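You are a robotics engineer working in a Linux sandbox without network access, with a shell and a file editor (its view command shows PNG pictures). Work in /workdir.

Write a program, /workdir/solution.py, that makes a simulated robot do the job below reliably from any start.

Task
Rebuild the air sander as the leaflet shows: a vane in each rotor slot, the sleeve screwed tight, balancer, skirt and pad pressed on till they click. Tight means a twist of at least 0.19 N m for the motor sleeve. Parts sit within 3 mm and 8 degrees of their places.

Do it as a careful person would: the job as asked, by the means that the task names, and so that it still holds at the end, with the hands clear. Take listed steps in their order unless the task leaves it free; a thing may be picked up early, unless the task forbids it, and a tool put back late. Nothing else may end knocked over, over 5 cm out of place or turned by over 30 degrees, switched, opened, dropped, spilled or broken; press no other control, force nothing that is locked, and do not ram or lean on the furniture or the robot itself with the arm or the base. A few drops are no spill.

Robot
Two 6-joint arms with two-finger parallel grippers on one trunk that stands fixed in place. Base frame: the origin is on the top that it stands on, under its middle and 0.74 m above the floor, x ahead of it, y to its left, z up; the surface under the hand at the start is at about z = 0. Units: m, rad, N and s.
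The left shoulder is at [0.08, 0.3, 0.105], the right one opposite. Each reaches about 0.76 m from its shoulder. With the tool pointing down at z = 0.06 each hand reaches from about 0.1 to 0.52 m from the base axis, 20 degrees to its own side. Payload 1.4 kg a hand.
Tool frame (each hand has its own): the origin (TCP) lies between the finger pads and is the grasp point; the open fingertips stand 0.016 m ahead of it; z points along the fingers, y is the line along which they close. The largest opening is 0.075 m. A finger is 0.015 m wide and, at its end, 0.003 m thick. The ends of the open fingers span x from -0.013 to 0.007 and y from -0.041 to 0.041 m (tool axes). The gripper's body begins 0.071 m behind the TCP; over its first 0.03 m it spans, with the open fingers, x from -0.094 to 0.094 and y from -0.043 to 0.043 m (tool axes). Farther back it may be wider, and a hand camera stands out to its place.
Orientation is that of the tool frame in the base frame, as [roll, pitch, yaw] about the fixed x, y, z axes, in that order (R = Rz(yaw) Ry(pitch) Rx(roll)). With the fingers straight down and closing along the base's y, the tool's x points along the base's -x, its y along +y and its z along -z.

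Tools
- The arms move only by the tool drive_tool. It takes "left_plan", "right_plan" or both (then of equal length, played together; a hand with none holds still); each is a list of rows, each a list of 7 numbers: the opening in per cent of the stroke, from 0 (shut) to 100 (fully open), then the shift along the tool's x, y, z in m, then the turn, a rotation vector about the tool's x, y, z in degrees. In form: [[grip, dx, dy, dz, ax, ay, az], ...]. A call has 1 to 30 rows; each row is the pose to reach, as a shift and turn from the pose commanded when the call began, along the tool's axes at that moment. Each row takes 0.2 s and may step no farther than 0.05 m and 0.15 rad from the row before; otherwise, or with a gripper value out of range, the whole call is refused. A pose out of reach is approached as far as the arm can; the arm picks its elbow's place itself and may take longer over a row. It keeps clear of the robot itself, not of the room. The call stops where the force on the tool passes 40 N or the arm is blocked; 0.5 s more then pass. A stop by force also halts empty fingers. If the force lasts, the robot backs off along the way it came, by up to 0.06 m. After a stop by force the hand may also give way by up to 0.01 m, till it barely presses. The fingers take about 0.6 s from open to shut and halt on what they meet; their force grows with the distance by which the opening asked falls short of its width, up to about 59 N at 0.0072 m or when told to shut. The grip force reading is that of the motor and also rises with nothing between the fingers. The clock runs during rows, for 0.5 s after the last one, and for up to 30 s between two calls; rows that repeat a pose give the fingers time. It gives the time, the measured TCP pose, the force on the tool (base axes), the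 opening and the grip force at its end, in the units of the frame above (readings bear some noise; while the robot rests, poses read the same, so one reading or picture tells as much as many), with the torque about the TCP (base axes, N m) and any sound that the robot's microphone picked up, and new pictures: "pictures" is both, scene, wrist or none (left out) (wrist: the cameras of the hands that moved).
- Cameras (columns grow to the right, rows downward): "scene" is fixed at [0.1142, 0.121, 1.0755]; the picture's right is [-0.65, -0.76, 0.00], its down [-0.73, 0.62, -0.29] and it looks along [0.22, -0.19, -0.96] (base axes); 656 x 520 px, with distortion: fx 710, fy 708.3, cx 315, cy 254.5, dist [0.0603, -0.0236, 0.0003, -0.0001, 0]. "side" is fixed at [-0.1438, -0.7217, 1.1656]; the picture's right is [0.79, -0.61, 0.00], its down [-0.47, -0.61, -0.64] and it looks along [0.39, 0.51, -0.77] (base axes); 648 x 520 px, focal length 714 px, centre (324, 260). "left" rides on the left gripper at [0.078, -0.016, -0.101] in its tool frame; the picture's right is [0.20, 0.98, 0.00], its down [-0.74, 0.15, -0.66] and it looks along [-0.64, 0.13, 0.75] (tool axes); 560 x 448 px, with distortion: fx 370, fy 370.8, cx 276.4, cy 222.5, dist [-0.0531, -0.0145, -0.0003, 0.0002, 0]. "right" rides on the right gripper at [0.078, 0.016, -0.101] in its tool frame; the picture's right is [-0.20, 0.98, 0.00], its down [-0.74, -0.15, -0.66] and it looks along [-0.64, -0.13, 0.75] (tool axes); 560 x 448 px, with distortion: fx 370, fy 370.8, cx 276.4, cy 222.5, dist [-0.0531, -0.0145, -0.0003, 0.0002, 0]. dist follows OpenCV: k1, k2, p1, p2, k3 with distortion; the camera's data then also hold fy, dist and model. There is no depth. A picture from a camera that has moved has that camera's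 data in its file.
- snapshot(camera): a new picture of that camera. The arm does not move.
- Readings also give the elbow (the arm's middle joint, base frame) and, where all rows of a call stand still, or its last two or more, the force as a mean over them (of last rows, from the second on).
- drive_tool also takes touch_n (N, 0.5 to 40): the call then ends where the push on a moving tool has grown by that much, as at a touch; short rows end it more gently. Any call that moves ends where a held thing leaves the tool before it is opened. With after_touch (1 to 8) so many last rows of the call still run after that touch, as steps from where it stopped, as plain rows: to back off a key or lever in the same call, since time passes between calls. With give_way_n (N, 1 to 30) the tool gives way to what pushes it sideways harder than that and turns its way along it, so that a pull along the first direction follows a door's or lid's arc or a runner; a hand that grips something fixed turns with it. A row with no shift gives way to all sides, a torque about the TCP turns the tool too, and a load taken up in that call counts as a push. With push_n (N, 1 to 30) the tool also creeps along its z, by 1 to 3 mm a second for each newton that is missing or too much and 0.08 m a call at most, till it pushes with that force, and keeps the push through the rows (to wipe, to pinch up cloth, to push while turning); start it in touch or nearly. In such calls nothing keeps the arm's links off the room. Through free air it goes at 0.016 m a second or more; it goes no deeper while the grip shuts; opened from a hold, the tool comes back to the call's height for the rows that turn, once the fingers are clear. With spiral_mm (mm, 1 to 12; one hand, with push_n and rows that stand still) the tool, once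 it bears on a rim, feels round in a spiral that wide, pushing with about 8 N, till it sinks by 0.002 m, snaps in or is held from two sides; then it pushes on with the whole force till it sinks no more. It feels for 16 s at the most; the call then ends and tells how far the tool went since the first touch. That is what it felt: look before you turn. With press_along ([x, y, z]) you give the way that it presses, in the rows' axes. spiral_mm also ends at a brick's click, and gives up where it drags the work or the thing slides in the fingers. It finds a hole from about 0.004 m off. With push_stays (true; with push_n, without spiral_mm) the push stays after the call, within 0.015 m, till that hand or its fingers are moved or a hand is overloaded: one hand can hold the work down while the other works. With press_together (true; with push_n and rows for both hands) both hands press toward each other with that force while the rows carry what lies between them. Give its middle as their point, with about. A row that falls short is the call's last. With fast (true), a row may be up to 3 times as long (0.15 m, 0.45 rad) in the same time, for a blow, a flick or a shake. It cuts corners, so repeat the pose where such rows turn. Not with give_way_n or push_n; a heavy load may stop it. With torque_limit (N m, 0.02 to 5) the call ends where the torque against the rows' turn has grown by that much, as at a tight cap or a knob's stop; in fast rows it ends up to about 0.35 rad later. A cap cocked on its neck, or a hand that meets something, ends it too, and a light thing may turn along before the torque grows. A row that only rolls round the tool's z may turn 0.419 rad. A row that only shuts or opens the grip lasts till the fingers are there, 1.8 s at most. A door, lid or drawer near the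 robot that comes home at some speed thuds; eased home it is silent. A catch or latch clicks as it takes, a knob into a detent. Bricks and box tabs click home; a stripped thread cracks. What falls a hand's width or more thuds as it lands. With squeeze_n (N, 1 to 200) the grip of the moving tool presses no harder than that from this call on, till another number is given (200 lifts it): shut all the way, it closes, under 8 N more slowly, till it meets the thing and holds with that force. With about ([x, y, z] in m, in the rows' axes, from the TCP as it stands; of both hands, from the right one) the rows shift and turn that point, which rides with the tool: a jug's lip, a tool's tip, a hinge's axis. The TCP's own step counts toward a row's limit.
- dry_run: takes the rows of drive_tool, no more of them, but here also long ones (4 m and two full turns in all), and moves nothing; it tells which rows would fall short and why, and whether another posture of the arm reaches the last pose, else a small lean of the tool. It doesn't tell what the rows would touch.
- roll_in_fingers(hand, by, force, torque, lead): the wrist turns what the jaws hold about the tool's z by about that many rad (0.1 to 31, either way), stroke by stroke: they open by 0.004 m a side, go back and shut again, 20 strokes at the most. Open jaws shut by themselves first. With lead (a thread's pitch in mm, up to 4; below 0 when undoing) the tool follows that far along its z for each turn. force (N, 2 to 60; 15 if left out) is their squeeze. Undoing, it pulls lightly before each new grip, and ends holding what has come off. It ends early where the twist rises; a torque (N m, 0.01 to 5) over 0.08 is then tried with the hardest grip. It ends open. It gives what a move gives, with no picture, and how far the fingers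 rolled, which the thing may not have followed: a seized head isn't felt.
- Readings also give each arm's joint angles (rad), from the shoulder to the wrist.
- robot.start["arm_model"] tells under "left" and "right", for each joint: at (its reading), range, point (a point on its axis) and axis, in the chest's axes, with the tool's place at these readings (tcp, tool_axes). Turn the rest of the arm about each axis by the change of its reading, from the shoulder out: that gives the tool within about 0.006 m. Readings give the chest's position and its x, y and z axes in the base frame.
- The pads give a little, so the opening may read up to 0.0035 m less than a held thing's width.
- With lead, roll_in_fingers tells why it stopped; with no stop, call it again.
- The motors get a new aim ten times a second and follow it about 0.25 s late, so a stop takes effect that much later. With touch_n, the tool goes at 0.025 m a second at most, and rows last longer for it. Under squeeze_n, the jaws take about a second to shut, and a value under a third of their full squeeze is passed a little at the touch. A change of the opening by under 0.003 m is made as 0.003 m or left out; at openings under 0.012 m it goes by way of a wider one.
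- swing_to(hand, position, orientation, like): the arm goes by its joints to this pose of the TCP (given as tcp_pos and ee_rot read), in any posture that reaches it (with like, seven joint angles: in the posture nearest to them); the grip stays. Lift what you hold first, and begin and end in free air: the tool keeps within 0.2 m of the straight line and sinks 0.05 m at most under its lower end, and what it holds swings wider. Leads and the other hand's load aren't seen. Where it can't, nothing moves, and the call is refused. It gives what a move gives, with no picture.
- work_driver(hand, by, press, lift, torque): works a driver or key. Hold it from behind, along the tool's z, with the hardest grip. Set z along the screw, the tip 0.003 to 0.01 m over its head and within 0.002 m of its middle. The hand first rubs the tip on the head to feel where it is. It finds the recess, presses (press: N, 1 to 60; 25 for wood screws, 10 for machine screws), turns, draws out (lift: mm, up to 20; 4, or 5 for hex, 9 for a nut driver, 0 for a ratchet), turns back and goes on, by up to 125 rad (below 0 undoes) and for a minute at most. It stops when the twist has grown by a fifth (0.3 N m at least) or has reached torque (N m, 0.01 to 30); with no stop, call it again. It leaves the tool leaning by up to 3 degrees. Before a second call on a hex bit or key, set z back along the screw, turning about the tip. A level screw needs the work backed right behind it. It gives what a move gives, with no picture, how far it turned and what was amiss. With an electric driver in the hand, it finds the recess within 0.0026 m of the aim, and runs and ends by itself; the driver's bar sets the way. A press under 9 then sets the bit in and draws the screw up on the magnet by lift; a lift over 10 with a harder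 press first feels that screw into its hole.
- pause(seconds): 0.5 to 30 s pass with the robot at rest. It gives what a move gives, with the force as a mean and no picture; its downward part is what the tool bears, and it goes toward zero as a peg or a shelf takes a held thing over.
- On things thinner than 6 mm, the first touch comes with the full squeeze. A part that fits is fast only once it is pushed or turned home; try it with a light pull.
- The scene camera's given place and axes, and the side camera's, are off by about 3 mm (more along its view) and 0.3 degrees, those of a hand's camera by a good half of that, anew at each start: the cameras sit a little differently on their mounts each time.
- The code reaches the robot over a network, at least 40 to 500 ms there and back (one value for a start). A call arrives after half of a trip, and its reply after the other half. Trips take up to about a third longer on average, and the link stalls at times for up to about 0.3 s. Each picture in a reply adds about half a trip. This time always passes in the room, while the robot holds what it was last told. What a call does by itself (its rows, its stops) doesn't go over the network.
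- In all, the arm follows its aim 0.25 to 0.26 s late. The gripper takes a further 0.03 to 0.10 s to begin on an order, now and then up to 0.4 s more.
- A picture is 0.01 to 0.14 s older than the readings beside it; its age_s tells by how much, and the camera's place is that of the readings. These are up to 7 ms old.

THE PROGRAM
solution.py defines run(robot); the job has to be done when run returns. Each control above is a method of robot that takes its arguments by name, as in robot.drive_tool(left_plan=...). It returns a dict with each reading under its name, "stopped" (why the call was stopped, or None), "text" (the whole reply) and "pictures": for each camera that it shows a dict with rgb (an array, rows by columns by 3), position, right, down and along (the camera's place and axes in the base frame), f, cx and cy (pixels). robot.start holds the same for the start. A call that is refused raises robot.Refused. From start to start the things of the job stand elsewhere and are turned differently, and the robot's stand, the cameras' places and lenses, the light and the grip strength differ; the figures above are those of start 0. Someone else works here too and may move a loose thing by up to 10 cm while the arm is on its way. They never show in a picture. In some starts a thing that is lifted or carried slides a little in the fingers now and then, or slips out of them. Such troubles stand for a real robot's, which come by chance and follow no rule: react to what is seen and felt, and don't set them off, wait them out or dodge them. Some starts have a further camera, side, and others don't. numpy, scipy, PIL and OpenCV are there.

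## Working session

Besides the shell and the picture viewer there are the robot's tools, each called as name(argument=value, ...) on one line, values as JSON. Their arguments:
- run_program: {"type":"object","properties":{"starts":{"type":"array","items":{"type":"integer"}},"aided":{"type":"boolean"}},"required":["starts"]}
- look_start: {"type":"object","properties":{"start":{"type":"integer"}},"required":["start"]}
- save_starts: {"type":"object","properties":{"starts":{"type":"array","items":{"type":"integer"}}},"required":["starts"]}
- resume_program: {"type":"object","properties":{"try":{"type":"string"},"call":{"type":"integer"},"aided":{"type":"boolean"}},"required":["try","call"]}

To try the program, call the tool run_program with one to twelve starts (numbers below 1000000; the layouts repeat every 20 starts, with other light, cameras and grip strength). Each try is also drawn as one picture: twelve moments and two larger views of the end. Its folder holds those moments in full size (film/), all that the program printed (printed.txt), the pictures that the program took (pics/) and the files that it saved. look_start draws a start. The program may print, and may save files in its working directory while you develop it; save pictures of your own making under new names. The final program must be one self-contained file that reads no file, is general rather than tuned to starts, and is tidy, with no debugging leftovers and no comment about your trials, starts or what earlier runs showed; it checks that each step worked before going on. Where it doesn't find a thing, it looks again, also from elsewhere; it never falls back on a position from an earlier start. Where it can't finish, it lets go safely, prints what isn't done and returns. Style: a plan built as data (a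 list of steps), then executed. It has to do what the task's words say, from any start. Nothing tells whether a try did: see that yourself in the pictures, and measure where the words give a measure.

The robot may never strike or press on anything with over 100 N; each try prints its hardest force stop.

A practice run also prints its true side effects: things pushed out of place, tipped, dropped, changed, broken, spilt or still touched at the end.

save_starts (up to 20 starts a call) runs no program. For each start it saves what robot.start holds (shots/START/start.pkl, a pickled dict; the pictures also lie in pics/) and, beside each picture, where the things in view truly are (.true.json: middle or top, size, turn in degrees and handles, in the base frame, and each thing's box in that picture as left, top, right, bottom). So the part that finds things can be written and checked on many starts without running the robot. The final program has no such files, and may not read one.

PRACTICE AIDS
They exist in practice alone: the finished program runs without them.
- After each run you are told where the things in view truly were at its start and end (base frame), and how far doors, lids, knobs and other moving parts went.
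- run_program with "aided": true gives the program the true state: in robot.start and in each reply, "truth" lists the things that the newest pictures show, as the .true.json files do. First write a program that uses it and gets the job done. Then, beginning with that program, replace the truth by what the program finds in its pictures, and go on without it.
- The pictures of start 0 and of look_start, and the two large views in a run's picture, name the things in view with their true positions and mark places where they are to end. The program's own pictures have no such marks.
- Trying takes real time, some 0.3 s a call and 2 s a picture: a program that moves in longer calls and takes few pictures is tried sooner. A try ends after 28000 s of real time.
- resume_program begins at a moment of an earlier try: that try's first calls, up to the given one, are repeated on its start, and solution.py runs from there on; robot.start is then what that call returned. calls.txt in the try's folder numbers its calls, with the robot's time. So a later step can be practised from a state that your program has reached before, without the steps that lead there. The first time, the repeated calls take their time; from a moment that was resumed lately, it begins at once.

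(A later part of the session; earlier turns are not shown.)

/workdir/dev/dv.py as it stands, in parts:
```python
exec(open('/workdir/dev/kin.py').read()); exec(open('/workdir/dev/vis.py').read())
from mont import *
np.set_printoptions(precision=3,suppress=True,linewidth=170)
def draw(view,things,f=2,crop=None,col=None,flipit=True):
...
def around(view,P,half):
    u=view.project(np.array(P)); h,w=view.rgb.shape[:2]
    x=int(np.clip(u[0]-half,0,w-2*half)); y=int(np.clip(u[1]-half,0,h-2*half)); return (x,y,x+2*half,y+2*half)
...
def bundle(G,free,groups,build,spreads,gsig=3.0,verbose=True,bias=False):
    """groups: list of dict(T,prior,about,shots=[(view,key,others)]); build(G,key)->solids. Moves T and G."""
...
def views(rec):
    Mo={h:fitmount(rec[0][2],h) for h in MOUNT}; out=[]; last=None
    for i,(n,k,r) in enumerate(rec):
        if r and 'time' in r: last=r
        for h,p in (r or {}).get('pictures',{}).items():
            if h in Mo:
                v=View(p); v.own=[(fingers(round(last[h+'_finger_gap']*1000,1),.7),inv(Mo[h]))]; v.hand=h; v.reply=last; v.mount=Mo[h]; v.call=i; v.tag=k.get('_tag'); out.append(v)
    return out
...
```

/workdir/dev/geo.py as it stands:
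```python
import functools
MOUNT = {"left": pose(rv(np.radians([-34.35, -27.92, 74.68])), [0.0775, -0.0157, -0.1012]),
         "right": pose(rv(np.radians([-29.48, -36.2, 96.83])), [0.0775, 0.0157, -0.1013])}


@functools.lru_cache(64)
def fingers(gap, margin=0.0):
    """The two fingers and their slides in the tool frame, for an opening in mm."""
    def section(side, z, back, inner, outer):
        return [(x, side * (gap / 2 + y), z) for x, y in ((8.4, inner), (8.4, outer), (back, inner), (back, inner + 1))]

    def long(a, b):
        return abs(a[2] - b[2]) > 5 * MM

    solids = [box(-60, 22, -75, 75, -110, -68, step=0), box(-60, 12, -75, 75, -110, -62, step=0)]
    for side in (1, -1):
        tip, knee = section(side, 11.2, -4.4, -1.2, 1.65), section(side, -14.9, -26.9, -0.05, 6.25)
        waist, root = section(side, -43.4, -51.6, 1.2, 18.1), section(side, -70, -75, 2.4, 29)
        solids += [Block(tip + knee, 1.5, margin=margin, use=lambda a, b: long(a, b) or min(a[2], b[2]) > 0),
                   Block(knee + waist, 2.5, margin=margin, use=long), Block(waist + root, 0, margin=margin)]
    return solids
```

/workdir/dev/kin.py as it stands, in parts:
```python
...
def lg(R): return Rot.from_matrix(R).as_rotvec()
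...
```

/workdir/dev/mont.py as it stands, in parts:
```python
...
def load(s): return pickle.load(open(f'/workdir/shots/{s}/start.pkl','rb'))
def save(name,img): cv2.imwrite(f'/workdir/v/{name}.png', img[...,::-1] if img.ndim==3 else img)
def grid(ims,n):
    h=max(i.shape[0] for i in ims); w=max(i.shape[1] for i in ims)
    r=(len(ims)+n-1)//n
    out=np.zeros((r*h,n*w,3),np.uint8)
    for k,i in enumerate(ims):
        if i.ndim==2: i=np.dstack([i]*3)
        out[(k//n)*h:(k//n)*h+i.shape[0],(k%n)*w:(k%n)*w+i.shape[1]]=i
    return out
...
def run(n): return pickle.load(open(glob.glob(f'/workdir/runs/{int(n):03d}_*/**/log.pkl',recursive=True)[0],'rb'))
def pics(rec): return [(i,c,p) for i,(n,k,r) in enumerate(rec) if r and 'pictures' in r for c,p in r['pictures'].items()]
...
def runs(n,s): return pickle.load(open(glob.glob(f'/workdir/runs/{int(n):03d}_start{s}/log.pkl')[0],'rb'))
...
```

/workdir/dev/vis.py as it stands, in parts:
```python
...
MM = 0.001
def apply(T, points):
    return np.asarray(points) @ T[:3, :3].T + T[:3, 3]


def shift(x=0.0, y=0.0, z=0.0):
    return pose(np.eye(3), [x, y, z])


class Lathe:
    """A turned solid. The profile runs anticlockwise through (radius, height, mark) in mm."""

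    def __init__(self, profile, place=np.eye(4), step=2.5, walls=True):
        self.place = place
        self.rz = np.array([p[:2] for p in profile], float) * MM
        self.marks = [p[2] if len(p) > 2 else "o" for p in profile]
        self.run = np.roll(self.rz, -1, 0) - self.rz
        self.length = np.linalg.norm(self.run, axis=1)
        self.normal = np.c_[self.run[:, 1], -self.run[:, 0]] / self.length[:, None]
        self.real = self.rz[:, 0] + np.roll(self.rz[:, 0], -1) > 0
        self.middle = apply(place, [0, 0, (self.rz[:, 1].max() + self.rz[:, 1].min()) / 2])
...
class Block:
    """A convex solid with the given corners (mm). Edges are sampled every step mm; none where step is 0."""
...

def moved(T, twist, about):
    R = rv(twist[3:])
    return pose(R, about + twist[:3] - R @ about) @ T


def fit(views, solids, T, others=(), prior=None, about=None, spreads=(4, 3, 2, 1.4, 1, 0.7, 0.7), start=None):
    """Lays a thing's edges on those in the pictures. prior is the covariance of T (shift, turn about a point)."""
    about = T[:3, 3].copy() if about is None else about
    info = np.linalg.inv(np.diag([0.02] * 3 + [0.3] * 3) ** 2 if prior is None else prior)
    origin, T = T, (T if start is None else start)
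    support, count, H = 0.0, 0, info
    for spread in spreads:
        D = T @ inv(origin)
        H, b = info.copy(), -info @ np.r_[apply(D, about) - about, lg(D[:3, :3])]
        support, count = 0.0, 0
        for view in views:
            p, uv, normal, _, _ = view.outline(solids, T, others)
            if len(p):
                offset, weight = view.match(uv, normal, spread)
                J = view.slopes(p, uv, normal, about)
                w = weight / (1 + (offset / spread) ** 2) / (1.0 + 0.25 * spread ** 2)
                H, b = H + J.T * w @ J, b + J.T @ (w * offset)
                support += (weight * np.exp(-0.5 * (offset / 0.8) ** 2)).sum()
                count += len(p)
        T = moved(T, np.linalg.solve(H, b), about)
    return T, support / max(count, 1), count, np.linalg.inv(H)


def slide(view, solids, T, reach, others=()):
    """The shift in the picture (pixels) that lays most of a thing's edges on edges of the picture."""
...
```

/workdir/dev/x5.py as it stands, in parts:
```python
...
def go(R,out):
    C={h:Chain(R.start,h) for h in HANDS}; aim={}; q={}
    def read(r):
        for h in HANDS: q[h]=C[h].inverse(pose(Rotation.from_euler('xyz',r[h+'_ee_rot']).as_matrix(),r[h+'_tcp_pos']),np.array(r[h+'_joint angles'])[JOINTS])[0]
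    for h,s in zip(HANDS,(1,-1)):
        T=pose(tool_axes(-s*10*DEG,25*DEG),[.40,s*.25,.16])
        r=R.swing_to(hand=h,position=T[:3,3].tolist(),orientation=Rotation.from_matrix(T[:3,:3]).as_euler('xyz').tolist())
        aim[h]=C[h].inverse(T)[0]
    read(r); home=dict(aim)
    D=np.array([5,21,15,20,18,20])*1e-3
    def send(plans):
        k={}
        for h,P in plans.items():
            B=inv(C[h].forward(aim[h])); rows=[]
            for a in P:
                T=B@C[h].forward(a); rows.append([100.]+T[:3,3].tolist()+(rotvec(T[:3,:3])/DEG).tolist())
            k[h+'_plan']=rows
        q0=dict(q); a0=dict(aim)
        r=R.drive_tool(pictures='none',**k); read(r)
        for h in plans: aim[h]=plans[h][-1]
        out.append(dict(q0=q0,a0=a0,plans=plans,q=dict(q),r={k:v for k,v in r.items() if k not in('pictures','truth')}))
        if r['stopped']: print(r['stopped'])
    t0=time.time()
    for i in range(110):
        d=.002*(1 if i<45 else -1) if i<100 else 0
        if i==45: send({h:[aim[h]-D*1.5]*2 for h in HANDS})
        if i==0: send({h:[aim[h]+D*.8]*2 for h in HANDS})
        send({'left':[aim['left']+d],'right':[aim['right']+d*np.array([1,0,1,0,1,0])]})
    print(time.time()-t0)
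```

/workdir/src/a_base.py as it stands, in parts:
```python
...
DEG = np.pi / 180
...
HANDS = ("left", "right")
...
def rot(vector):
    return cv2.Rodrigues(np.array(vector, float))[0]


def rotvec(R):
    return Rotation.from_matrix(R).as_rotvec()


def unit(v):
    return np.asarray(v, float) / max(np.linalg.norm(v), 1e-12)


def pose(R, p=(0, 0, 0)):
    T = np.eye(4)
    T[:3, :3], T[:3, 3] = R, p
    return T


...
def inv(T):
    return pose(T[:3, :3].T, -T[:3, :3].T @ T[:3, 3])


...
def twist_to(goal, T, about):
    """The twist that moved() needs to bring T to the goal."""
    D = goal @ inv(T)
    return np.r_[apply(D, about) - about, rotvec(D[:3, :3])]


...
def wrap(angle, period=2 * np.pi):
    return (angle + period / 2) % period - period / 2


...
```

View /workdir/v/a.png

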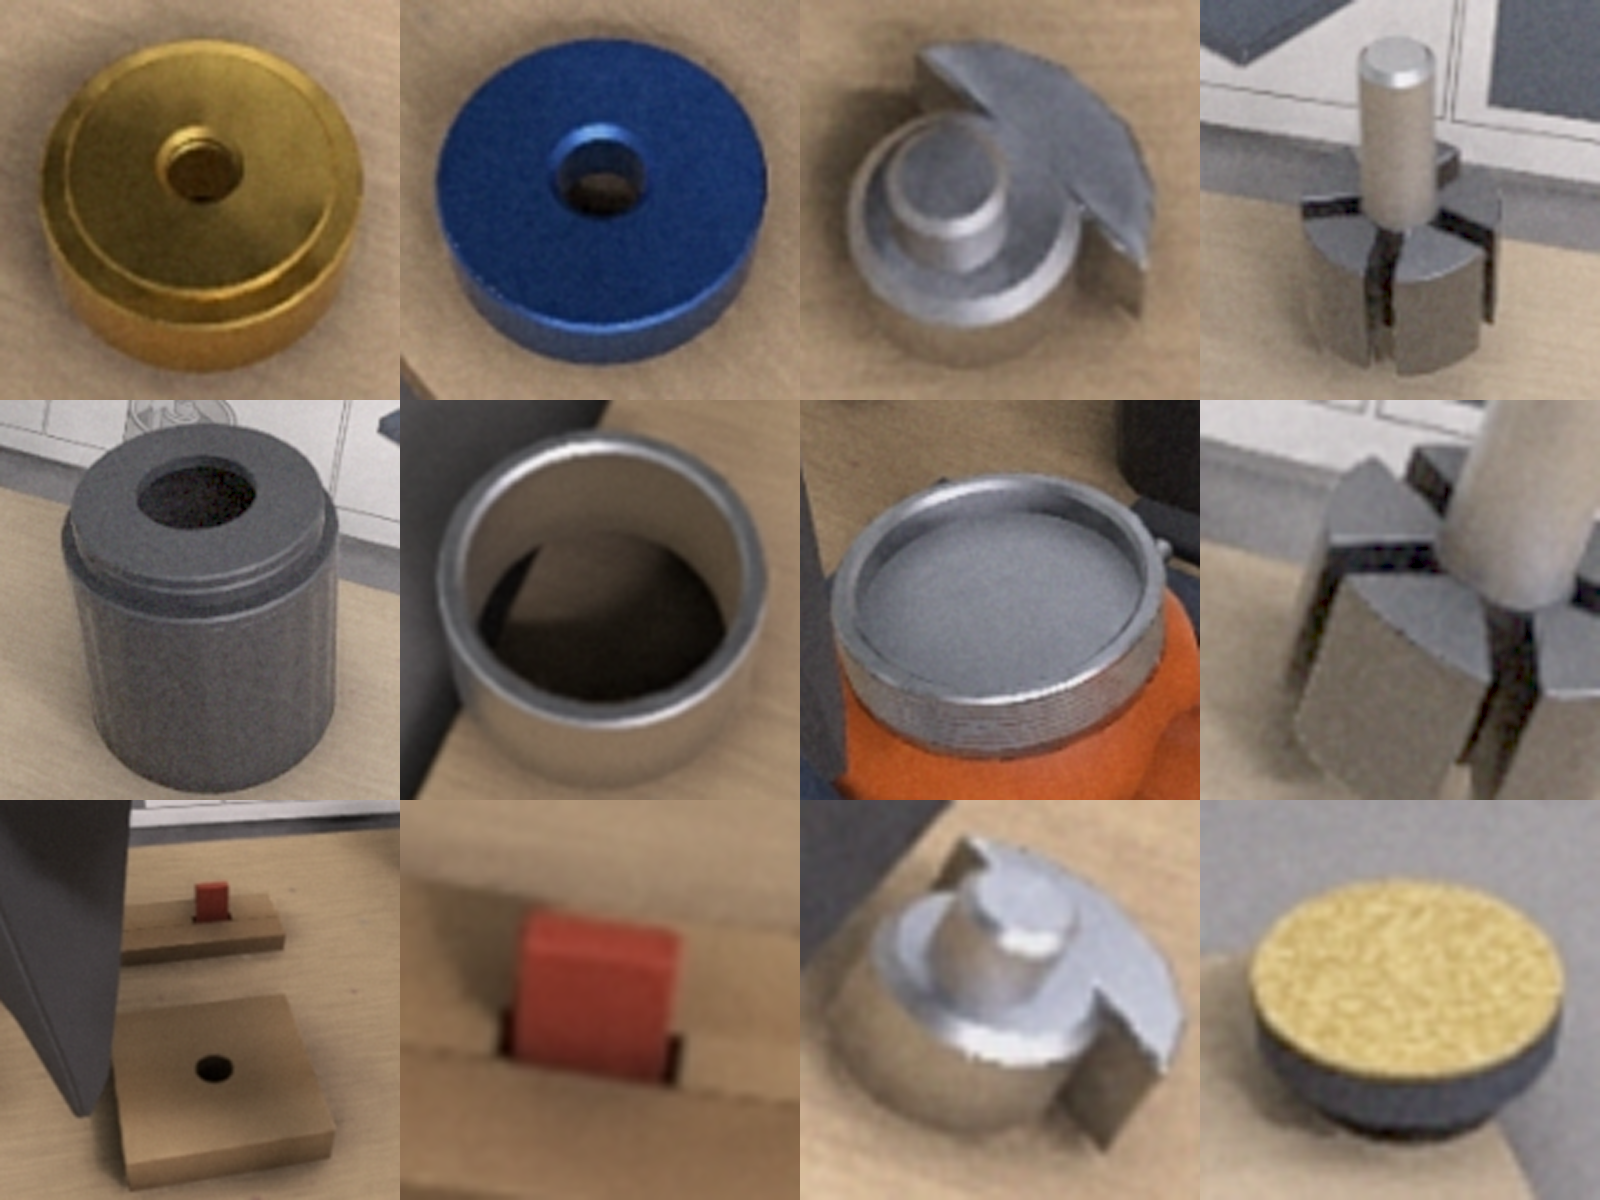

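```bash
cd /workdir/src; python3 - <<'E'
s=open('../dev/vis.py').read()
i=s.index('class Lathe'); s=s[i:]
s=s.replace('rv(','rot(').replace('lg(','rotvec(')
a=s.index('def moved('); b=s.index('def fit(')
s=s[:a]+s[b:]
open('b_vis.py','w').write('# ---------------------------------------------------------------- solids and pictures\n\n'+s+'\n\n')
E
cd ../dev; cat > dw.py <<'E'
import sys,time,pickle
for f in ('a_base','b_vis','d_chain'): exec(open(f'/workdir/src/{f}.py').read())
rv=rot; lg=rotvec
def rpy(a): return Rotation.from_euler('xyz',a).as_matrix()
_s=open('/workdir/dev/dv.py').read(); exec(_s[_s.index('from mont'):])
E
cat > b1.py <<'E'
from dw import *
def sector(r0,r1,a0,a1,z0,z1,n=5,**k):
    P=[(r1*np.cos(a),r1*np.sin(a)) for a in np.linspace(a0,a1,n)]+[(r0*np.cos(a),r0*np.sin(a)) for a in (a0,a1)]
    return Block([(x,y,z) for x,y in P for z in (z0,z1)],**k)
def rotor(g,key=None):
    S=[Lathe([(0,g['z1'],'-'),(g['sr'],g['z1']),(g['sr'],55.3),(g['sr']-.7,56,'c'),(0,56,'-')]),Lathe([(0,0,'-'),(3.3,0),(g['br'],.7),(g['br'],g['z0'],'-'),(0,g['z0'],'-')]),
       Lathe([(0,g['z0'],'-'),(4.5,g['z0'],'-'),(4.5,g['z1'],'-'),(0,g['z1'],'-')])]
    w=g['w']/2; R=g['R']
    for k in range(5):
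        a0=k*72*DEG; P=[(R*np.cos(a),R*np.sin(a)) for a in np.linspace(a0+np.arcsin(w/R),a0+72*DEG-np.arcsin(w/R),5)]
        r=w/np.sin(36*DEG); P+=[(r*np.cos(a0+36*DEG),r*np.sin(a0+36*DEG))]
        S.append(Block([(x,y,z) for x,y in P for z in (g['z0'],g['z1'])],step=1.5,creases=True,use=lambda a,b: abs(a[2]-b[2])<1e-6 or min(abs(wrap(np.arctan2(a[1],a[0]),72*DEG)),1)<12*DEG))
    return S
M={'rear end plate':(lambda g,k=None:[Lathe([(0,0,'-'),(20,0),(20,g['h'],'c'),(g['r'],g['h'],'-'),(g['r'],g['H'],'c'),(g['b1'],g['H'],'c'),(g['b'],g['H']-1,'c'),(g['b'],6,'-'),(0,6,'-')])],dict(h=14,r=17.3,H=17,b1=5.2,b=4.3),17),
'front end plate':(lambda g,k=None:[Lathe([(g['b'],0),(20,0),(20,g['H'],'c'),(g['b1'],g['H'],'c'),(g['b'],g['H']-1,'c')])],dict(H=11,b1=6,b=5),11),
'motor cylinder':(lambda g,k=None:[Lathe([(g['b'],0),(20,0),(20,g['H'],'c'),(g['b'],g['H'],'c')])],dict(H=22,b=17.4),22),
'motor sleeve':(lambda g,k=None:[Lathe([(24,0,'-'),(27.5,0),(27.5,g['h'],'c'),(g['r'],g['h'],'-'),(g['r'],g['H'],'c'),(g['b'],g['H'],'c'),(g['b'],51,'-'),(24,51,'-')])],dict(h=48,r=25.5,H=55,b=11.5),55),
'dust skirt':(lambda g,k=None:[Lathe([(g['b'],0),(28.5,0),(28.5,g['H'],'c'),(g['b'],g['H'],'c')])],dict(H=18,b=25.5),18),
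'sanding pad':(lambda g,k=None:[Lathe([(0,0,'-'),(g['r'],0),(g['r'],g['h'],'-'),(25,g['h']),(25,22,'c'),(0,22,'-')])],dict(h=11,r=19),22),
'rotor':(rotor,dict(z0=10,z1=30,sr=4.5,br=4,w=3.6,R=14),56),
'balancer':(lambda g,k=None:[Lathe([(0,0,'-'),(g['R'],0),(g['R'],g['h']-1,'c'),(g['R']-1,g['h'],'c'),(0,g['h'],'-')]),Lathe([(0,g['h'],'-'),(g['r'],g['h']),(g['r'],19.3),(g['r']-.7,20,'c'),(0,20,'-')],shift(g['e']*MM)),
     sector(8,g['W'],np.pi-g['a']*.1,np.pi+g['a']*.1,g['z0'],g['h'],7,step=1.5,creases=True,use=lambda a,b:np.hypot(*a[:2])>.012 or np.hypot(*b[:2])>.012)],dict(R=10,h=12,r=4.5,e=2.5,W=17,a=10.5,z0=1),20)}
if __name__=='__main__':
    rec=run(3); V=views(rec); tr={t['name']:t for t in rec[0][2]['truth']}
    P={v.call:v for v in V}; ims=[]
    for name,calls in [('rear end plate',(28,)),('front end plate',(30,)),('motor cylinder',(44,)),('motor sleeve',(40,38)),('dust skirt',(34,42)),('sanding pad',(36,42)),('rotor',(38,40)),('balancer',(32,28))]:
        f,G,H=M[name]; t=tr[name]; groups=[]
        for c in calls:
            v=P[c]; best=None
            for yaw in (np.arange(0,360,20) if name=='balancer' else np.arange(0,72,12) if name=='rotor' else [0]):
                T=pose(rot([t['tilt']*DEG,0,0])@rot([0,0,yaw*DEG]),t['centre'])@shift(z=-H/2*MM); ab=np.array(t['centre'])
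                d=slide(v,f(G),T,40); T=moved(T,np.r_[v.T[:3,:2]@(d/v.f)*np.linalg.norm(ab-v.eye),0,0,0],ab)
                T,q,n,_=fit([v],f(G),T,about=ab,prior=np.diag([.01]*3+[.05,.05,.3])**2)
                if best is None or q>best[0]: best=q,T
            groups.append(dict(T=best[1],prior=np.diag([.01]*3+[.1,.1,.3])**2,about=ab,shots=[(v,None,[])]))
        print(name); bundle(G,list(G),groups,f,[2,2,1.5,1.5,1,1,.7,.7],verbose=False,gsig=1.5); print([round(g['q'],2) for g in groups])
        for g in groups[:1 if name not in('rotor','balancer','sanding pad','motor sleeve') else 2]:
            v=g['shots'][0][0]; c=apply(g['T'],[0,0,H/2*MM]); half=int(f(G)[0].reach*0+max(t['size'])*.62*370/np.linalg.norm(c-v.eye))
            ims.append(draw(v,[(f(G),g['T'])],175/half,around(v,c,half)))
    save('a',grid(ims,4))
E
python3 b1.py
```

```text
rear end plate
h=15.47(±0.68), r=16.56(±0.13), H=17.58(±0.71), b1=5.43(±0.14), b=4.67(±0.16)
[np.float64(0.6)]
front end plate
H=7.52(±0.45), b1=5.40(±0.20), b=4.15(±0.17)
[np.float64(0.45)]
motor cylinder
H=20.42(±0.62), b=17.68(±0.13)
[np.float64(0.51)]
motor sleeve
h=50.55(±0.42), r=24.08(±0.22), H=55.99(±0.34), b=10.74(±0.30)
[np.float64(0.46), np.float64(0.39)]
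dust skirt
H=16.93(±0.20), b=24.85(±0.08)
[np.float64(0.82), np.float64(0.84)]
sanding pad
h=11.63(±0.33), r=17.45(±0.50)
[np.float64(0.8), np.float64(0.76)]
rotor
z0=10.43(±0.65), z1=29.84(±0.43), sr=4.92(±0.14), br=4.77(±0.45), w=3.88(±0.17), R=13.99(±0.31)
[np.float64(0.57), np.float64(0.35)]
balancer
R=10.06(±0.32), h=11.76(±0.38), r=4.81(±0.16), e=2.02(±0.32), W=16.41(±0.51), a=10.62(±0.19), z0=0.69(±0.80)
[np.float64(0.42), np.float64(0.28)]
```

View /workdir/v/a.png

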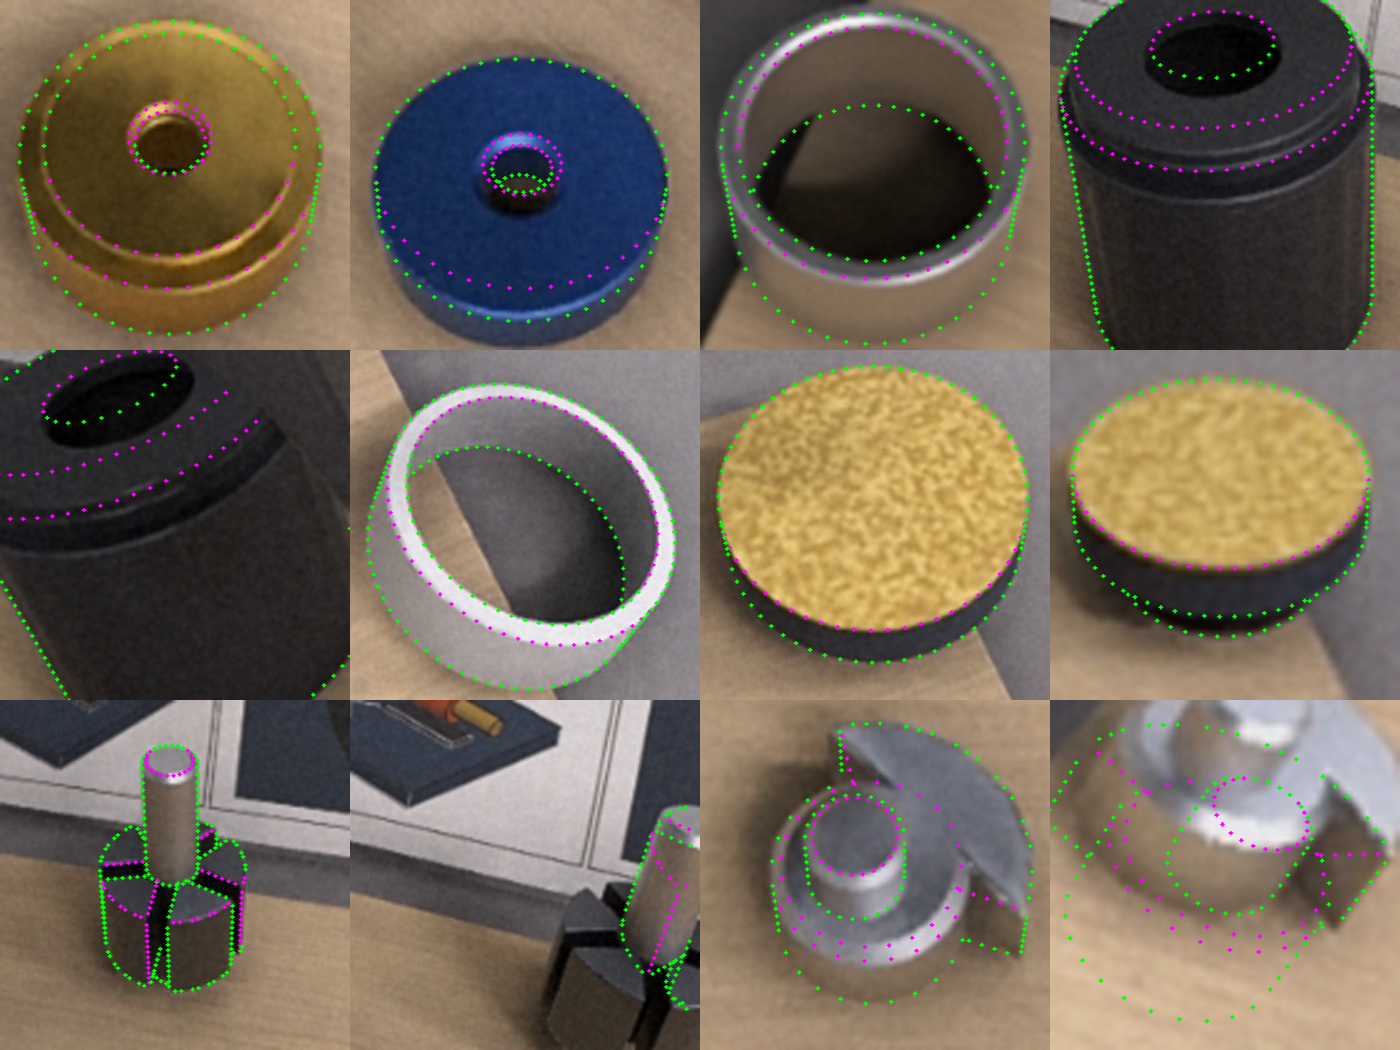

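```bash
cd /workdir/src; cat > b_vis.py <<'E'
# ---------------------------------------------------------------- solids

class Lathe:
    """A turned solid. The profile runs anticlockwise through (radius, height, mark) in mm.

    The mark says when a ring shows in a picture: "c" also as a crease, "-" never, else as an outline."""

    def __init__(self, profile, place=np.eye(4), step=2.0):
        self.place, self.back = place, inv(place)
        self.rz = np.array([p[:2] for p in profile], float) * MM
        marks = [p[2] if len(p) > 2 else "o" for p in profile]
        self.run = np.roll(self.rz, -1, 0) - self.rz
        length = np.linalg.norm(self.run, axis=1)
        self.normal = np.c_[self.run[:, 1], -self.run[:, 0]] / length[:, None]
        self.real = self.rz[:, 0] + np.roll(self.rz[:, 0], -1) > 0
        self.middle = apply(place, [0, 0, (self.rz[:, 1].max() + self.rz[:, 1].min()) / 2])
        self.reach = np.hypot(self.rz[:, 0].max(), np.ptp(self.rz[:, 1]) / 2)
        ring, angle, wall, share = [], [], [], []
        for i, mark in enumerate(marks):
            if self.rz[i, 0] > 0:
                n = int(np.clip(round(6.28 * self.rz[i, 0] / MM / step / 8), 2, 9)) * 8
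                ring += [i] * n
                angle += list(np.arange(n) * 2 * np.pi / n)
            if self.real[i] and self.normal[i, 0] > 0.2 and length[i] > 1.9 * MM and mark != "-":
                n = max(1, round(length[i] / MM / step))
                wall += [i] * n
                share += list((np.arange(n) + 0.5) / n)
        ring, c, s = np.array(ring), np.cos(angle), np.sin(angle)
        points = np.c_[self.rz[ring, 0] * c, self.rz[ring, 0] * s, self.rz[ring, 1]]
        faces = [np.c_[n[:, 0] * c, n[:, 0] * s, n[:, 1]] for n in (self.normal[ring - 1], self.normal[ring])]
        marks = np.array(marks)[ring]
        self.cloud = apply(place, points)
        self.rows = np.stack([points, np.c_[-s, c, 0 * c]] + faces, 1)[marks != "-"]
        self.creases = marks[marks != "-"] == "c"
        self.wall, self.share = np.array(wall * 2, int), np.array(share * 2)
        self.side = np.repeat([1.0, -1.0], len(wall))

    def edges(self, eye):
        """The points, tangents and outward normals (0 on a crease) of the edges that face the eye."""
        e = apply(self.back, eye)
        rims = facing(self.rows, self.creases, e)
        r, z = (self.rz[self.wall] + self.run[self.wall] * self.share[:, None]).T
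        nr, nz = self.normal[self.wall].T
        cosine = (r - nz * (e[2] - z) / nr) / max(np.hypot(e[0], e[1]), 1e-6)
        angle = np.arctan2(e[1], e[0]) + self.side * np.arccos(np.clip(cosine, -1, 1))
        c, s = np.cos(angle), np.sin(angle)
        walls = np.stack([np.c_[r * c, r * s, z], np.c_[-nz * c, -nz * s, nr], np.c_[nr * c, nr * s, nz]], 1)
        rows = np.r_[rims, walls[np.abs(cosine) < 1]] @ self.place[:3, :3].T
        rows[:, 0] += self.place[:3, 3]
        return rows

    def hides(self, points, eye):
        p, e = apply(self.back, points), apply(self.back, eye)
        d = (e - p) / np.linalg.norm(e - p, axis=1)[:, None]
        (nr, nz), start, run = self.normal[self.real].T, self.rz[self.real], self.run[self.real]
        h = nr * start[:, 0] + nz * start[:, 1] - nz * p[:, 2:]
        g = -nz * d[:, 2:]
        a = nr ** 2 * (d[:, :2] ** 2).sum(1)[:, None] - g * g
        b = nr ** 2 * (d[:, :2] * p[:, :2]).sum(1)[:, None] - g * h
        disc = b * b - a * (nr ** 2 * (p[:, :2] ** 2).sum(1)[:, None] - h * h)
        hit = np.zeros(len(p), bool)
        for sign in (1, -1):
            s = (-b + sign * np.sqrt(np.maximum(disc, 0))) / np.where(np.abs(a) < 1e-12, 1e-12, a)
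            r = np.hypot(p[:, :1] + s * d[:, :1], p[:, 1:2] + s * d[:, 1:2]) - start[:, 0]
            z = p[:, 2:] + s * d[:, 2:] - start[:, 1]
            along = (r * run[:, 0] + z * run[:, 1]) / (run ** 2).sum(1)
            on_face = (along >= 0) & (along <= 1) & (np.abs(r * nr + z * nz) < 1e-5)
            hit |= ((disc > -1e-14) & (s > 0.8 * MM) & on_face).any(1)
        return hit

    def distance(self, points):
        p = apply(self.back, points)
        start, run = self.rz[self.real], self.run[self.real]
        r, z = np.hypot(p[:, :1], p[:, 1:2]) - start[:, 0], p[:, 2:] - start[:, 1]
        along = np.clip((r * run[:, 0] + z * run[:, 1]) / (run ** 2).sum(1), 0, 1)
        crossing = ((z > 0) != (z > run[:, 1])) & ((z * run[:, 0] - r * run[:, 1]) * run[:, 1] > 0)
        return np.hypot(r - along * run[:, 0], z - along * run[:, 1]).min(1) * (1 - 2 * (crossing.sum(1) % 2))


class Block:
    """A convex solid with the given corners in mm. use(a, b) picks the edges that show in pictures."""

    def __init__(self, corners, step=4.0, creases=False, grown=0.0, use=lambda a, b: True):
        corners = np.array(corners, float)
        hull = ConvexHull(corners * MM)
        self.planes = np.unique(hull.equations.round(7), axis=0) - [0, 0, 0, grown * MM]
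        self.middle = (corners.max(0) + corners.min(0)) / 2 * MM
        self.reach = np.linalg.norm(corners * MM - self.middle, axis=1).max() + grown * MM
        self.creases, rows, cloud = creases, [], list(corners * MM)
        for i, (face, others) in enumerate(zip(hull.simplices, hull.neighbors)):
            for k, j in enumerate(others):
                a, b = corners[np.sort(np.delete(face, k))]
                f, g = hull.equations[[i, j], :3]
                if i < j and f @ g < 0.99:
                    n = max(1, int(np.linalg.norm(b - a) / step))
                    points = (a + (b - a) * (np.arange(n)[:, None] + 1) / (n + 1)) * MM
                    cloud += list(points)
                    rows += [(p, unit(b - a), f, g) for p in points] if use(a, b) else []
        self.rows, self.cloud = np.array(rows).reshape(-1, 4, 3), np.array(cloud)

    def edges(self, eye):
        return facing(self.rows, self.creases, eye)

    def hides(self, points, eye):
        far = np.linalg.norm(eye - points, axis=1)
        rate = (eye - points) / far[:, None] @ self.planes[:, :3].T
        s = -(points @ self.planes[:, :3].T + self.planes[:, 3]) / np.where(np.abs(rate) < 1e-9, 1e-9, rate)
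        enter = np.maximum(np.where(rate < 0, s, -9).max(1), 0)
        return np.minimum(np.where(rate >= 0, s, 9).min(1), far) - enter > 0.3 * MM

    def distance(self, points):
        return (points @ self.planes[:, :3].T + self.planes[:, 3]).max(1)


def unseen(a, b):
    return False


def box(x0, x1, y0, y1, z0, z1, **options):
    return Block([(x, y, z) for x in (x0, x1) for y in (y0, y1) for z in (z0, z1)], **options)


def facing(rows, creases, eye):
    """Of edge points (place, tangent and the normals of both faces), those that the eye sees as an edge."""
    p, t, f, g = rows.transpose(1, 0, 2)
    a, b = ((eye - p) * f).sum(1) > 0, ((eye - p) * g).sum(1) > 0
    return np.stack([p, t, (f + g) * (a != b)[:, None]], 1)[(a != b) | (a & b & creases)]


def hidden(points, eye, bodies):
    """Which points the bodies, each a list of solids with its pose, hide from the eye."""
    out = np.zeros(len(points), bool)
    for solids, T in bodies:
        back = inv(T)
        p, e = apply(back, points), apply(back, eye)
        d = (p - e) / np.linalg.norm(p - e, axis=1)[:, None]
        for solid in solids:
            to = solid.middle - e
            near = ~out & (to @ to - (d @ to) ** 2 < solid.reach ** 2)
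            if near.any():
                out[near] = solid.hides(p[near], e)
    return out


def clearance(solids, T, bodies, enough=0.02):
    """The least distance between the solids at a pose and the bodies, as far as it is under enough."""
    middles, reaches = np.array([s.middle for s in solids]), np.array([s.reach for s in solids])
    for others, P in bodies:
        there = inv(P) @ T
        back, places = inv(there), apply(there, middles)
        for other in others:
            if (np.linalg.norm(places - other.middle, axis=1) - reaches).min() - other.reach < enough:
                for i in np.flatnonzero(other.distance(places) - reaches < enough):
                    enough = min(enough, other.distance(apply(there, solids[i].cloud)).min(),
                                 solids[i].distance(apply(back, other.cloud)).min())
    return enough


# ---------------------------------------------------------------- pictures

class View:
    """A picture with its camera's lens and pose, and the bodies that stood in the way when it was taken."""

    def __init__(self, picture):
        self.rgb = picture["rgb"]
        self.smooth = cv2.GaussianBlur(self.rgb.astype(np.float32), (0, 0), 0.7)
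        u, _, v = np.linalg.svd(np.c_[picture["right"], picture["down"], picture["along"]])
        self.T = pose(u @ v, picture["position"])
        self.f = np.array([picture["f"], picture.get("fy", picture["f"])])
        self.c = np.array([picture["cx"], picture["cy"]])
        self.dist = np.array(picture.get("dist", np.zeros(5)), float)
        self.screens, self.maps = [], {}

    @property
    def eye(self):
        return self.T[:3, 3]

    def project(self, points):
        X = (np.asarray(points) - self.eye) @ self.T[:3, :3]
        xy = X[..., :2] / np.maximum(X[..., 2:], 1e-3)
        x, y = xy[..., 0], xy[..., 1]
        k1, k2, p1, p2, k3 = self.dist
        r2 = np.minimum(x * x + y * y, 1.5)
        bend = np.stack([2 * p1 * x * y + p2 * (r2 + 2 * x * x), p1 * (r2 + 2 * y * y) + 2 * p2 * x * y], -1)
        return (xy * (1 + r2 * (k1 + r2 * (k2 + r2 * k3)))[..., None] + bend) * self.f + self.c

    def inside(self, uv, border=3):
        return ((uv > border) & (uv < np.array(self.rgb.shape[1::-1]) - 1 - border)).all(-1)

    def rays(self, uv):
        lens = np.array([[self.f[0], 0, self.c[0]], [0, self.f[1], self.c[1]], [0, 0, 1]])
        xy = cv2.undistortPoints(np.array(uv, float).reshape(-1, 1, 2), lens, self.dist)[:, 0]
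        return np.c_[xy, np.ones(len(xy))] @ self.T[:3, :3].T

    def on_level(self, uv, z):
        d = self.rays(uv)
        return self.eye + d * ((z - self.eye[2]) / np.minimum(d[:, 2], -1e-6))[:, None]

    def sample(self, uv, image=None):
        uv = np.asarray(uv, np.float32)
        image = self.smooth if image is None else image
        return cv2.remap(image, uv[..., 0], uv[..., 1], cv2.INTER_LINEAR, borderMode=cv2.BORDER_REPLICATE)

    def outline(self, solids, T, others=()):
        """The edge points of a body that show: places, pixels and normals in the picture (outward, on an outline)."""
        eye = apply(inv(T), self.eye)
        rows = np.concatenate([s.edges(eye) for s in solids]) @ T[:3, :3].T
        rows[:, 0] += T[:3, 3]
        rows = rows[self.inside(self.project(rows[:, 0]))]
        p, t, out = rows[~hidden(rows[:, 0], self.eye, [(solids, T), *others, *self.screens])].transpose(1, 0, 2)
        uv = self.project(p)
        along = self.project(p + t * 1e-4) - uv
        normal = np.c_[along[:, 1], -along[:, 0]] / np.maximum(np.linalg.norm(along, axis=1), 1e-9)[:, None]
        outward = ((self.project(p + out * 1e-4) - uv) * normal).sum(1)
        return p, uv, normal * np.where(outward < 0, -1, 1)[:, None]

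    def slopes(self, p, uv, about):
        """How the pixels of points move for a shift and for a turn about a point."""
        grad = np.stack([self.project(p + d) - uv for d in np.eye(3) * 1e-5], -1) * 1e5
        return np.concatenate([grad, np.cross((p - about)[:, None], grad)], -1)

    def match(self, uv, normal, spread):
        """For each edge point, the offset to the likeliest edge in the picture and that edge's strength."""
        reach = int(2.5 * spread + 2.5)
        offsets = np.arange(-reach, reach + 0.1, 0.5)
        line = uv[:, None] + normal[:, None] * offsets[None, :, None]
        along = np.c_[-normal[:, 1], normal[:, 0]][:, None] * 1.3
        colour = (self.sample(line - along) + self.sample(line) + self.sample(line + along)) / 3
        g = np.linalg.norm(colour[:, 2:] - colour[:, :-2], axis=2)
        left, mid, right = g[:, :-2], g[:, 1:-1], g[:, 2:]
        strength = edge_strength(mid)
        score = strength * ((mid >= left) & (mid > right)) * np.exp(-0.5 * (offsets[2:-2] / (1.3 * spread)) ** 2)
        i, k = np.arange(len(uv)), score.argmax(1)
        a, b, c = left[i, k], mid[i, k], right[i, k]
        offset = offsets[2:-2][k] + 0.25 * (a - c) / np.minimum(a - 2 * b + c, -1e-6)
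        return np.where(score[i, k] > 0, offset, 0), strength[i, k] * (score[i, k] > 0)

    def edge_maps(self, blur):
        """How near each pixel lies to a strong edge, for eight directions of the edge's normal."""
        if not self.maps:
            gx, gy = [cv2.Sobel(self.smooth, -1, *d, scale=0.125) for d in ((1, 0), (0, 1))]
            xx, yy, xy = [cv2.transform(a, np.ones((1, 3))) for a in (gx * gx, gy * gy, gx * gy)]
            g, angle = np.sqrt(xx + yy), 0.5 * np.arctan2(2 * xy, xx - yy)
            v, u = np.indices(g.shape, dtype=np.float32)
            sides = [cv2.remap(g, u + s * np.cos(angle), v + s * np.sin(angle), cv2.INTER_LINEAR) for s in (-1, 1)]
            thin = edge_strength(g) * (g >= sides[0]) * (g > sides[1]) * (g > 5)
            self.maps[0] = [thin * np.maximum(0, 1 - (wrap(angle - k * np.pi / 8, np.pi) / 0.5) ** 2) for k in range(8)]
        if blur not in self.maps:
            spread = [cv2.GaussianBlur(m, (0, 0), blur) for m in self.maps[0]]
            self.maps[blur] = (np.minimum(np.array(spread) * 2.5 * blur, 0.8) * 255).astype(np.uint8)
        return self.maps[blur]


def edge_strength(step):
    return np.minimum(step ** 2 / (step ** 2 + 10.0 ** 2) * np.sqrt(np.sqrt(step + 10)) / 2.7, 1)


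def spread_of(shifts, turns, R=np.eye(3)):
    """The covariance of a pose with these standard deviations along and about the axes R."""
    axes = np.kron(np.eye(2), R)
    return axes @ np.diag(np.r_[np.broadcast_to(shifts, 3), np.broadcast_to(turns, 3)] ** 2) @ axes.T


def search(views, solids, T, prior, about, others, count):
    """Poses within the prior at which many of a body's edges lie on edges in the pictures, the best first."""
    root, seen = np.linalg.cholesky(prior), []
    for view in views:
        p, uv, normal = view.outline(solids, T, others)
        keep = np.linspace(0, len(p) - 1, min(len(p), 150)).astype(int)
        if len(p):
            p, uv, normal = p[keep], uv[keep], normal[keep]
            sector = np.rint(np.arctan2(normal[:, 1], normal[:, 0]) * 8 / np.pi).astype(int) % 8
            seen.append((view, uv, sector, view.slopes(p, uv, about) @ root, normal))
    if not seen:
        return []
    across = np.concatenate([np.einsum("ni,nij->nj", normal, J) for *_, J, normal in seen])
    gains, axes = np.linalg.eigh(across.T @ across / len(across))
    pixels = np.sqrt(np.maximum(gains, 1e-9))
    random = np.random.default_rng(0)
    samples = np.r_[np.zeros((1, 6)), random.normal(size=(3000, 6)) * 1.3]
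    blurs = [b for b in (6, 3) if b < pixels.max() * 0.8] + [1.5, 1.5]
    for blur in blurs:
        score = 0
        for view, uv, sector, J, _ in seen:
            maps = view.edge_maps(blur)
            u, v = [np.clip(uv[:, i] + 0.5 + (samples @ axes.T) @ J[:, i].T, 0, maps.shape[2 - i] - 1).astype(int) for i in (0, 1)]
            score = score + maps[sector, v, u].sum(1, dtype=int) / (255 * len(across))
        score, best = score - 0.004 * (samples ** 2).sum(1), []
        while len(best) < 12 and score.max() > -1:
            best.append(samples[score.argmax()])
            score[np.linalg.norm((samples - best[-1]) * pixels, axis=1) < 1.2 * blur] = -2
        steps = random.normal(size=(len(best), 150, 6)) * np.minimum(0.5 * blur / pixels, 0.7)
        steps[:, 0] = 0
        samples = (np.array(best)[:, None] + steps).reshape(-1, 6)
    return [moved(T, root @ axes @ s, about) for s in best[:count]]


class Fit:
    """A body's pose in some pictures, the share of its edges that bear it out, and its covariance about a point."""

    def __init__(self, views, solids, T, prior, about, others=(), start=None, spreads=(2, 1.4, 1, 0.7)):
        info = np.linalg.inv(prior)
        self.T = T if start is None else start
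        for spread in spreads:
            off = twist_to(self.T, T, about)
            H, b, support, self.count = info.copy(), -info @ off, 0.0, 0
            for view in views:
                p, uv, normal = view.outline(solids, self.T, others)
                if len(p):
                    offset, weight = view.match(uv, normal, spread)
                    J = np.einsum("ni,nij->nj", normal, view.slopes(p, uv, about))
                    w = weight / (1 + (offset / spread) ** 2) / (1.0 + 0.25 * spread ** 2)
                    H, b = H + J.T * w @ J, b + J.T @ (w * offset)
                    support += (weight * np.exp(-0.5 * (offset / 0.8) ** 2)).sum()
                    self.count += len(p)
            self.T = moved(self.T, np.linalg.solve(H, b), about)
        self.cov, self.quality = np.linalg.inv(H), support / max(self.count, 1)
        self.score = support / (self.count + 5) - 0.003 * off @ info @ off


def locate(views, solids, T, prior, about, others=(), tries=3):
    """The best fit of a body that is thought to be at T, give or take the prior."""
    starts = search(views, solids, T, prior, about, others, tries) or [T]
    return max((Fit(views, solids, T, prior, about, others, start) for start in starts), key=lambda fit: fit.score)


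E
cat > c_models.py <<'E'
# ---------------------------------------------------------------- the hand, the work station and the parts

MOUNT = {"left": pose(rot(np.radians([-34.35, -27.92, 74.68])), [0.0775, -0.0157, -0.1012]),
         "right": pose(rot(np.radians([-29.48, -36.2, 96.83])), [0.0775, 0.0157, -0.1013])}
STROKE = 0.075


@functools.lru_cache(128)
def fingers(gap, grown=0.0):
    """The two fingers in the tool frame, for an opening in mm."""
    def section(side, z, back, inner, outer):
        return [(x, side * (gap / 2 + y), z) for x, y in ((8.4, inner), (8.4, outer), (back, inner), (back, inner + 1))]

    def lengthwise(a, b):
        return abs(a[2] - b[2]) > 5

    solids = []
    for side in (1, -1):
        tip, knee = section(side, 11.2, -4.4, -1.2, 1.65), section(side, -14.9, -26.9, -0.05, 6.25)
        waist, root = section(side, -43.4, -51.6, 1.2, 18.1), section(side, -70, -75, 2.4, 29)
        solids += [Block(tip + knee, 1.5, grown=grown, use=lambda a, b: lengthwise(a, b) or min(a[2], b[2]) > 0),
                   Block(knee + waist, 2.5, grown=grown, use=lengthwise), Block(waist + root, 8, grown=grown, use=unseen)]
    return solids


PALM = [box(-60, 22, -72, 72, -110, -68, step=15, use=unseen), box(-94, 12, -72, 72, -110, -62, step=15, use=unseen)]
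WRIST = [box(-88, 0, -44, 44, -215, -110, step=15, use=unseen), box(0, 104, -42, 42, -150, -104, step=15, use=unseen),
         box(70, 104, -42, 42, -110, -86, step=15, use=unseen)]

BOARD_TOP = 0.012
ALONG_HANDLE = pose(rot([np.pi / 2, 0, 0]), [0, 0, 0.0519])
STATION = [
    box(-155, 165, -365, 355, 0, 12, step=12, use=lambda a, b: min(a[2], b[2]) > 0),
    box(-65, 65, -90, 70, 14.4, 25.2),
    Lathe([(0, 25, "-"), (31, 25, "-"), (31, 45, "-"), (30.5, 52), (29.8, 57), (29.1, 62), (26, 66, "-"), (22, 67.5, "-"), (0, 67.5, "-")]),
    Lathe([(0, 67.5, "-"), (23.55, 67.9), (23.55, 79.4), (22.85, 80.1), (21.5, 80.1, "-"), (20.5, 79, "-"), (20.5, 74, "-"), (0, 74, "-")]),
    Lathe([(31, 25, "-"), (38, 25, "-"), (38, 48, "-"), (31, 48, "-")]),
    Lathe([(0, 20, "-"), (11.6, 20, "-"), (11.6, 40), (11.6, 66), (0, 66, "-")], ALONG_HANDLE),
    Lathe([(0, 66, "-"), (5.85, 66), (5.85, 94), (0, 94, "-")], ALONG_HANDLE),
    box(38, 70, -14, 14, 36, 49, use=unseen),
    box(10, 60, 130, 180, 12, 23.6, creases=True),
    box(93.4, 117.5, 121.5, 318, 12, 18.4, step=6, creases=True)]
E
cd ../dev; cat > dw.py <<'E'
import sys,time,pickle
for f in ('a_base','b_vis','c_models','d_chain'): exec(open(f'/workdir/src/{f}.py').read())
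from mont import *
np.set_printoptions(precision=3,suppress=True,linewidth=190)
def rpy(a): return Rotation.from_euler('xyz',a).as_matrix()
def meas(r,h): return pose(rpy(r[h+'_ee_rot']),r[h+'_tcp_pos'])
def draw(view,things,f=2,crop=None,flipit=True,others=()):
    x0,y0,x1,y1=crop if crop is not None else (0,0,view.rgb.shape[1],view.rgb.shape[0])
    im=cv2.resize(view.rgb[y0:y1,x0:x1],None,fx=f,fy=f,interpolation=cv2.INTER_CUBIC)
    for i,(s,T) in enumerate(things):
        p,uv,n=view.outline(s,T,[t for j,t in enumerate(things) if j!=i]+list(others))
        for u in uv:
            c=((u-[x0,y0]+.5)*f-.5)*16
            cv2.circle(im,(int(c[0]),int(c[1])),int(16*min(1.3,.6*f)),[(0,255,0),(255,0,255),(0,255,255),(255,255,0)][i%4],-1,cv2.LINE_AA,4)
    return im[::-1,::-1].copy() if flipit else im
def around(view,P,half):
    u=view.project(np.array(P)); h,w=view.rgb.shape[:2]
    x=int(np.clip(u[0]-half,0,w-2*half)); y=int(np.clip(u[1]-half,0,h-2*half)); return (x,y,x+2*half,y+2*half)
def fitmount(d,h):
    v=View(d['pictures'][h]); v.T=MOUNT[h].copy(); v.screens=[(PALM,np.eye(4))]
    F=locate([v],fingers(round(d[h+'_finger_gap']*1000,1)),np.eye(4),spread_of(.0017,.003),v.eye.copy())
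    return inv(F.T)@MOUNT[h]
def origin(rec):
    for n,k,r in rec:
        for t in (r or {}).get('truth',[]):
            if t['name']=='sander work board': return shift(t['centre'][0]-.005,t['centre'][1]+.005,0)
E
cat > t.py <<'E'
from dw import *
G,out=pickle.load(open('cal.pkl','rb')); k=0; qs=[]; t0=time.time(); ims=[]
for s in (0,3,9,12):
    rec=runs(5,s); S=origin(rec); Mo={h:fitmount(rec[0][2],h) for h in HANDS}
    for i,c,p in pics(rec):
        if i==0 or c=='scene': continue
        v=View(p); v.screens=[(fingers(75,.7)+PALM,v.T@inv(Mo[c]))]
        F=locate([v],STATION,S,spread_of(.008,.05),v.eye.copy())
        F=locate([v],STATION,F.T,spread_of(.004,.015),v.eye.copy())
        o=out[k]; k+=1; T=S@inv(F.T)@v.T; d=twist_to(T,o['T'],T[:3,3])*1e3
        qs.append(F.quality)
        if F.quality<.5 or np.abs(d[:3]).max()>2: print(s,c,i,'%.2f'%F.quality,F.count,'old %.2f'%o['q'],d.round(1))
        if F.quality<.45: ims.append(draw(v,[(STATION,F.T)],.7))
print(np.round(np.percentile(qs,[0,10,50,90]),2),(time.time()-t0)/k)
if ims: save('a',grid(ims[:12],4))
E
python3 t.py
```

```text
0 left 17 0.62 467 old 0.32 [ -3.9  -9.6  -3.2   9.3 -17.7  31.5]
0 left 23 0.63 460 old 0.36 [ -2.4  -9.2  -2.6   8.8 -12.8  30.7]
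0 left 44 0.61 281 old 0.42 [ 1.3  3.8  0.1 -7.1  4.1 -4.7]
3 left 8 0.64 355 old 0.57 [ -2.    1.4  -2.5  -7.  -12.5  -1.4]
3 left 20 0.61 377 old 0.44 [ -6.7  -3.7  -8.6 -10.3   8.1  17.3]
3 left 23 0.59 326 old 0.51 [ 1.9 -4.1 -4.9 -2.1 -6.6 -2.6]
3 left 41 0.62 365 old 0.55 [ 1.2 -2.9 -2.8 -1.4 -3.8 -1.9]
3 left 47 0.63 302 old 0.42 [  6.2  -6.7  -6.2  -4.9   0.1 -13.8]
9 left 14 0.58 275 old 0.37 [ -0.7  -1.   -9.6 -23.1 -30.6  -9.9]
9 left 32 0.67 438 old 0.37 [ -2.3   5.1  -3.3   1.4 -16.6 -29.8]
9 left 47 0.67 313 old 0.36 [ -1.7  -4.2  -5.5  -2.7 -21.3  15.4]
9 right 54 0.77 380 old 0.31 [-15.8  14.8 -10.3   5.  -50.2 -91.5]
9 right 60 0.76 441 old 0.48 [ -4.6   1.8  -2.3  -3.3 -22.5  -9.9]
9 right 69 0.74 420 old 0.17 [ -22.8   19.1    1.     2.1  -26.4 -123.5]
9 right 72 0.75 514 old 0.32 [-16.    6.7  -8.2   9.8 -21.  -36.6]
9 right 78 0.75 413 old 0.28 [-13.3  11.1  -5.9   3.2 -41.9 -98.2]
9 right 81 0.75 477 old 0.23 [ -9.2  -1.  -12.4  61.6  27.4 -53.6]
9 right 90 0.76 420 old 0.27 [-11.   12.1 -15.1  10.7 -65.4 -74.5]
12 left 23 0.63 291 old 0.40 [ -2.   -4.   -3.3  -2.8 -12.8  22. ]
12 left 47 0.63 369 old 0.46 [  4.6  -6.8  -9.9  -8.8 -14.3  -5.3]
12 right 60 0.64 342 old 0.49 [ -5.4  -0.2  -3.4  -1.5 -24.4   0.4]
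12 right 72 0.62 340 old 0.48 [ -4.6   1.   -2.6  -6.1 -23.5   0.1]
12 right 99 0.59 391 old 0.47 [ -2.6   0.4  -1.8  -2.  -13.9  -1.6]
[0.55 0.62 0.68 0.76] 0.21480122208595276
```

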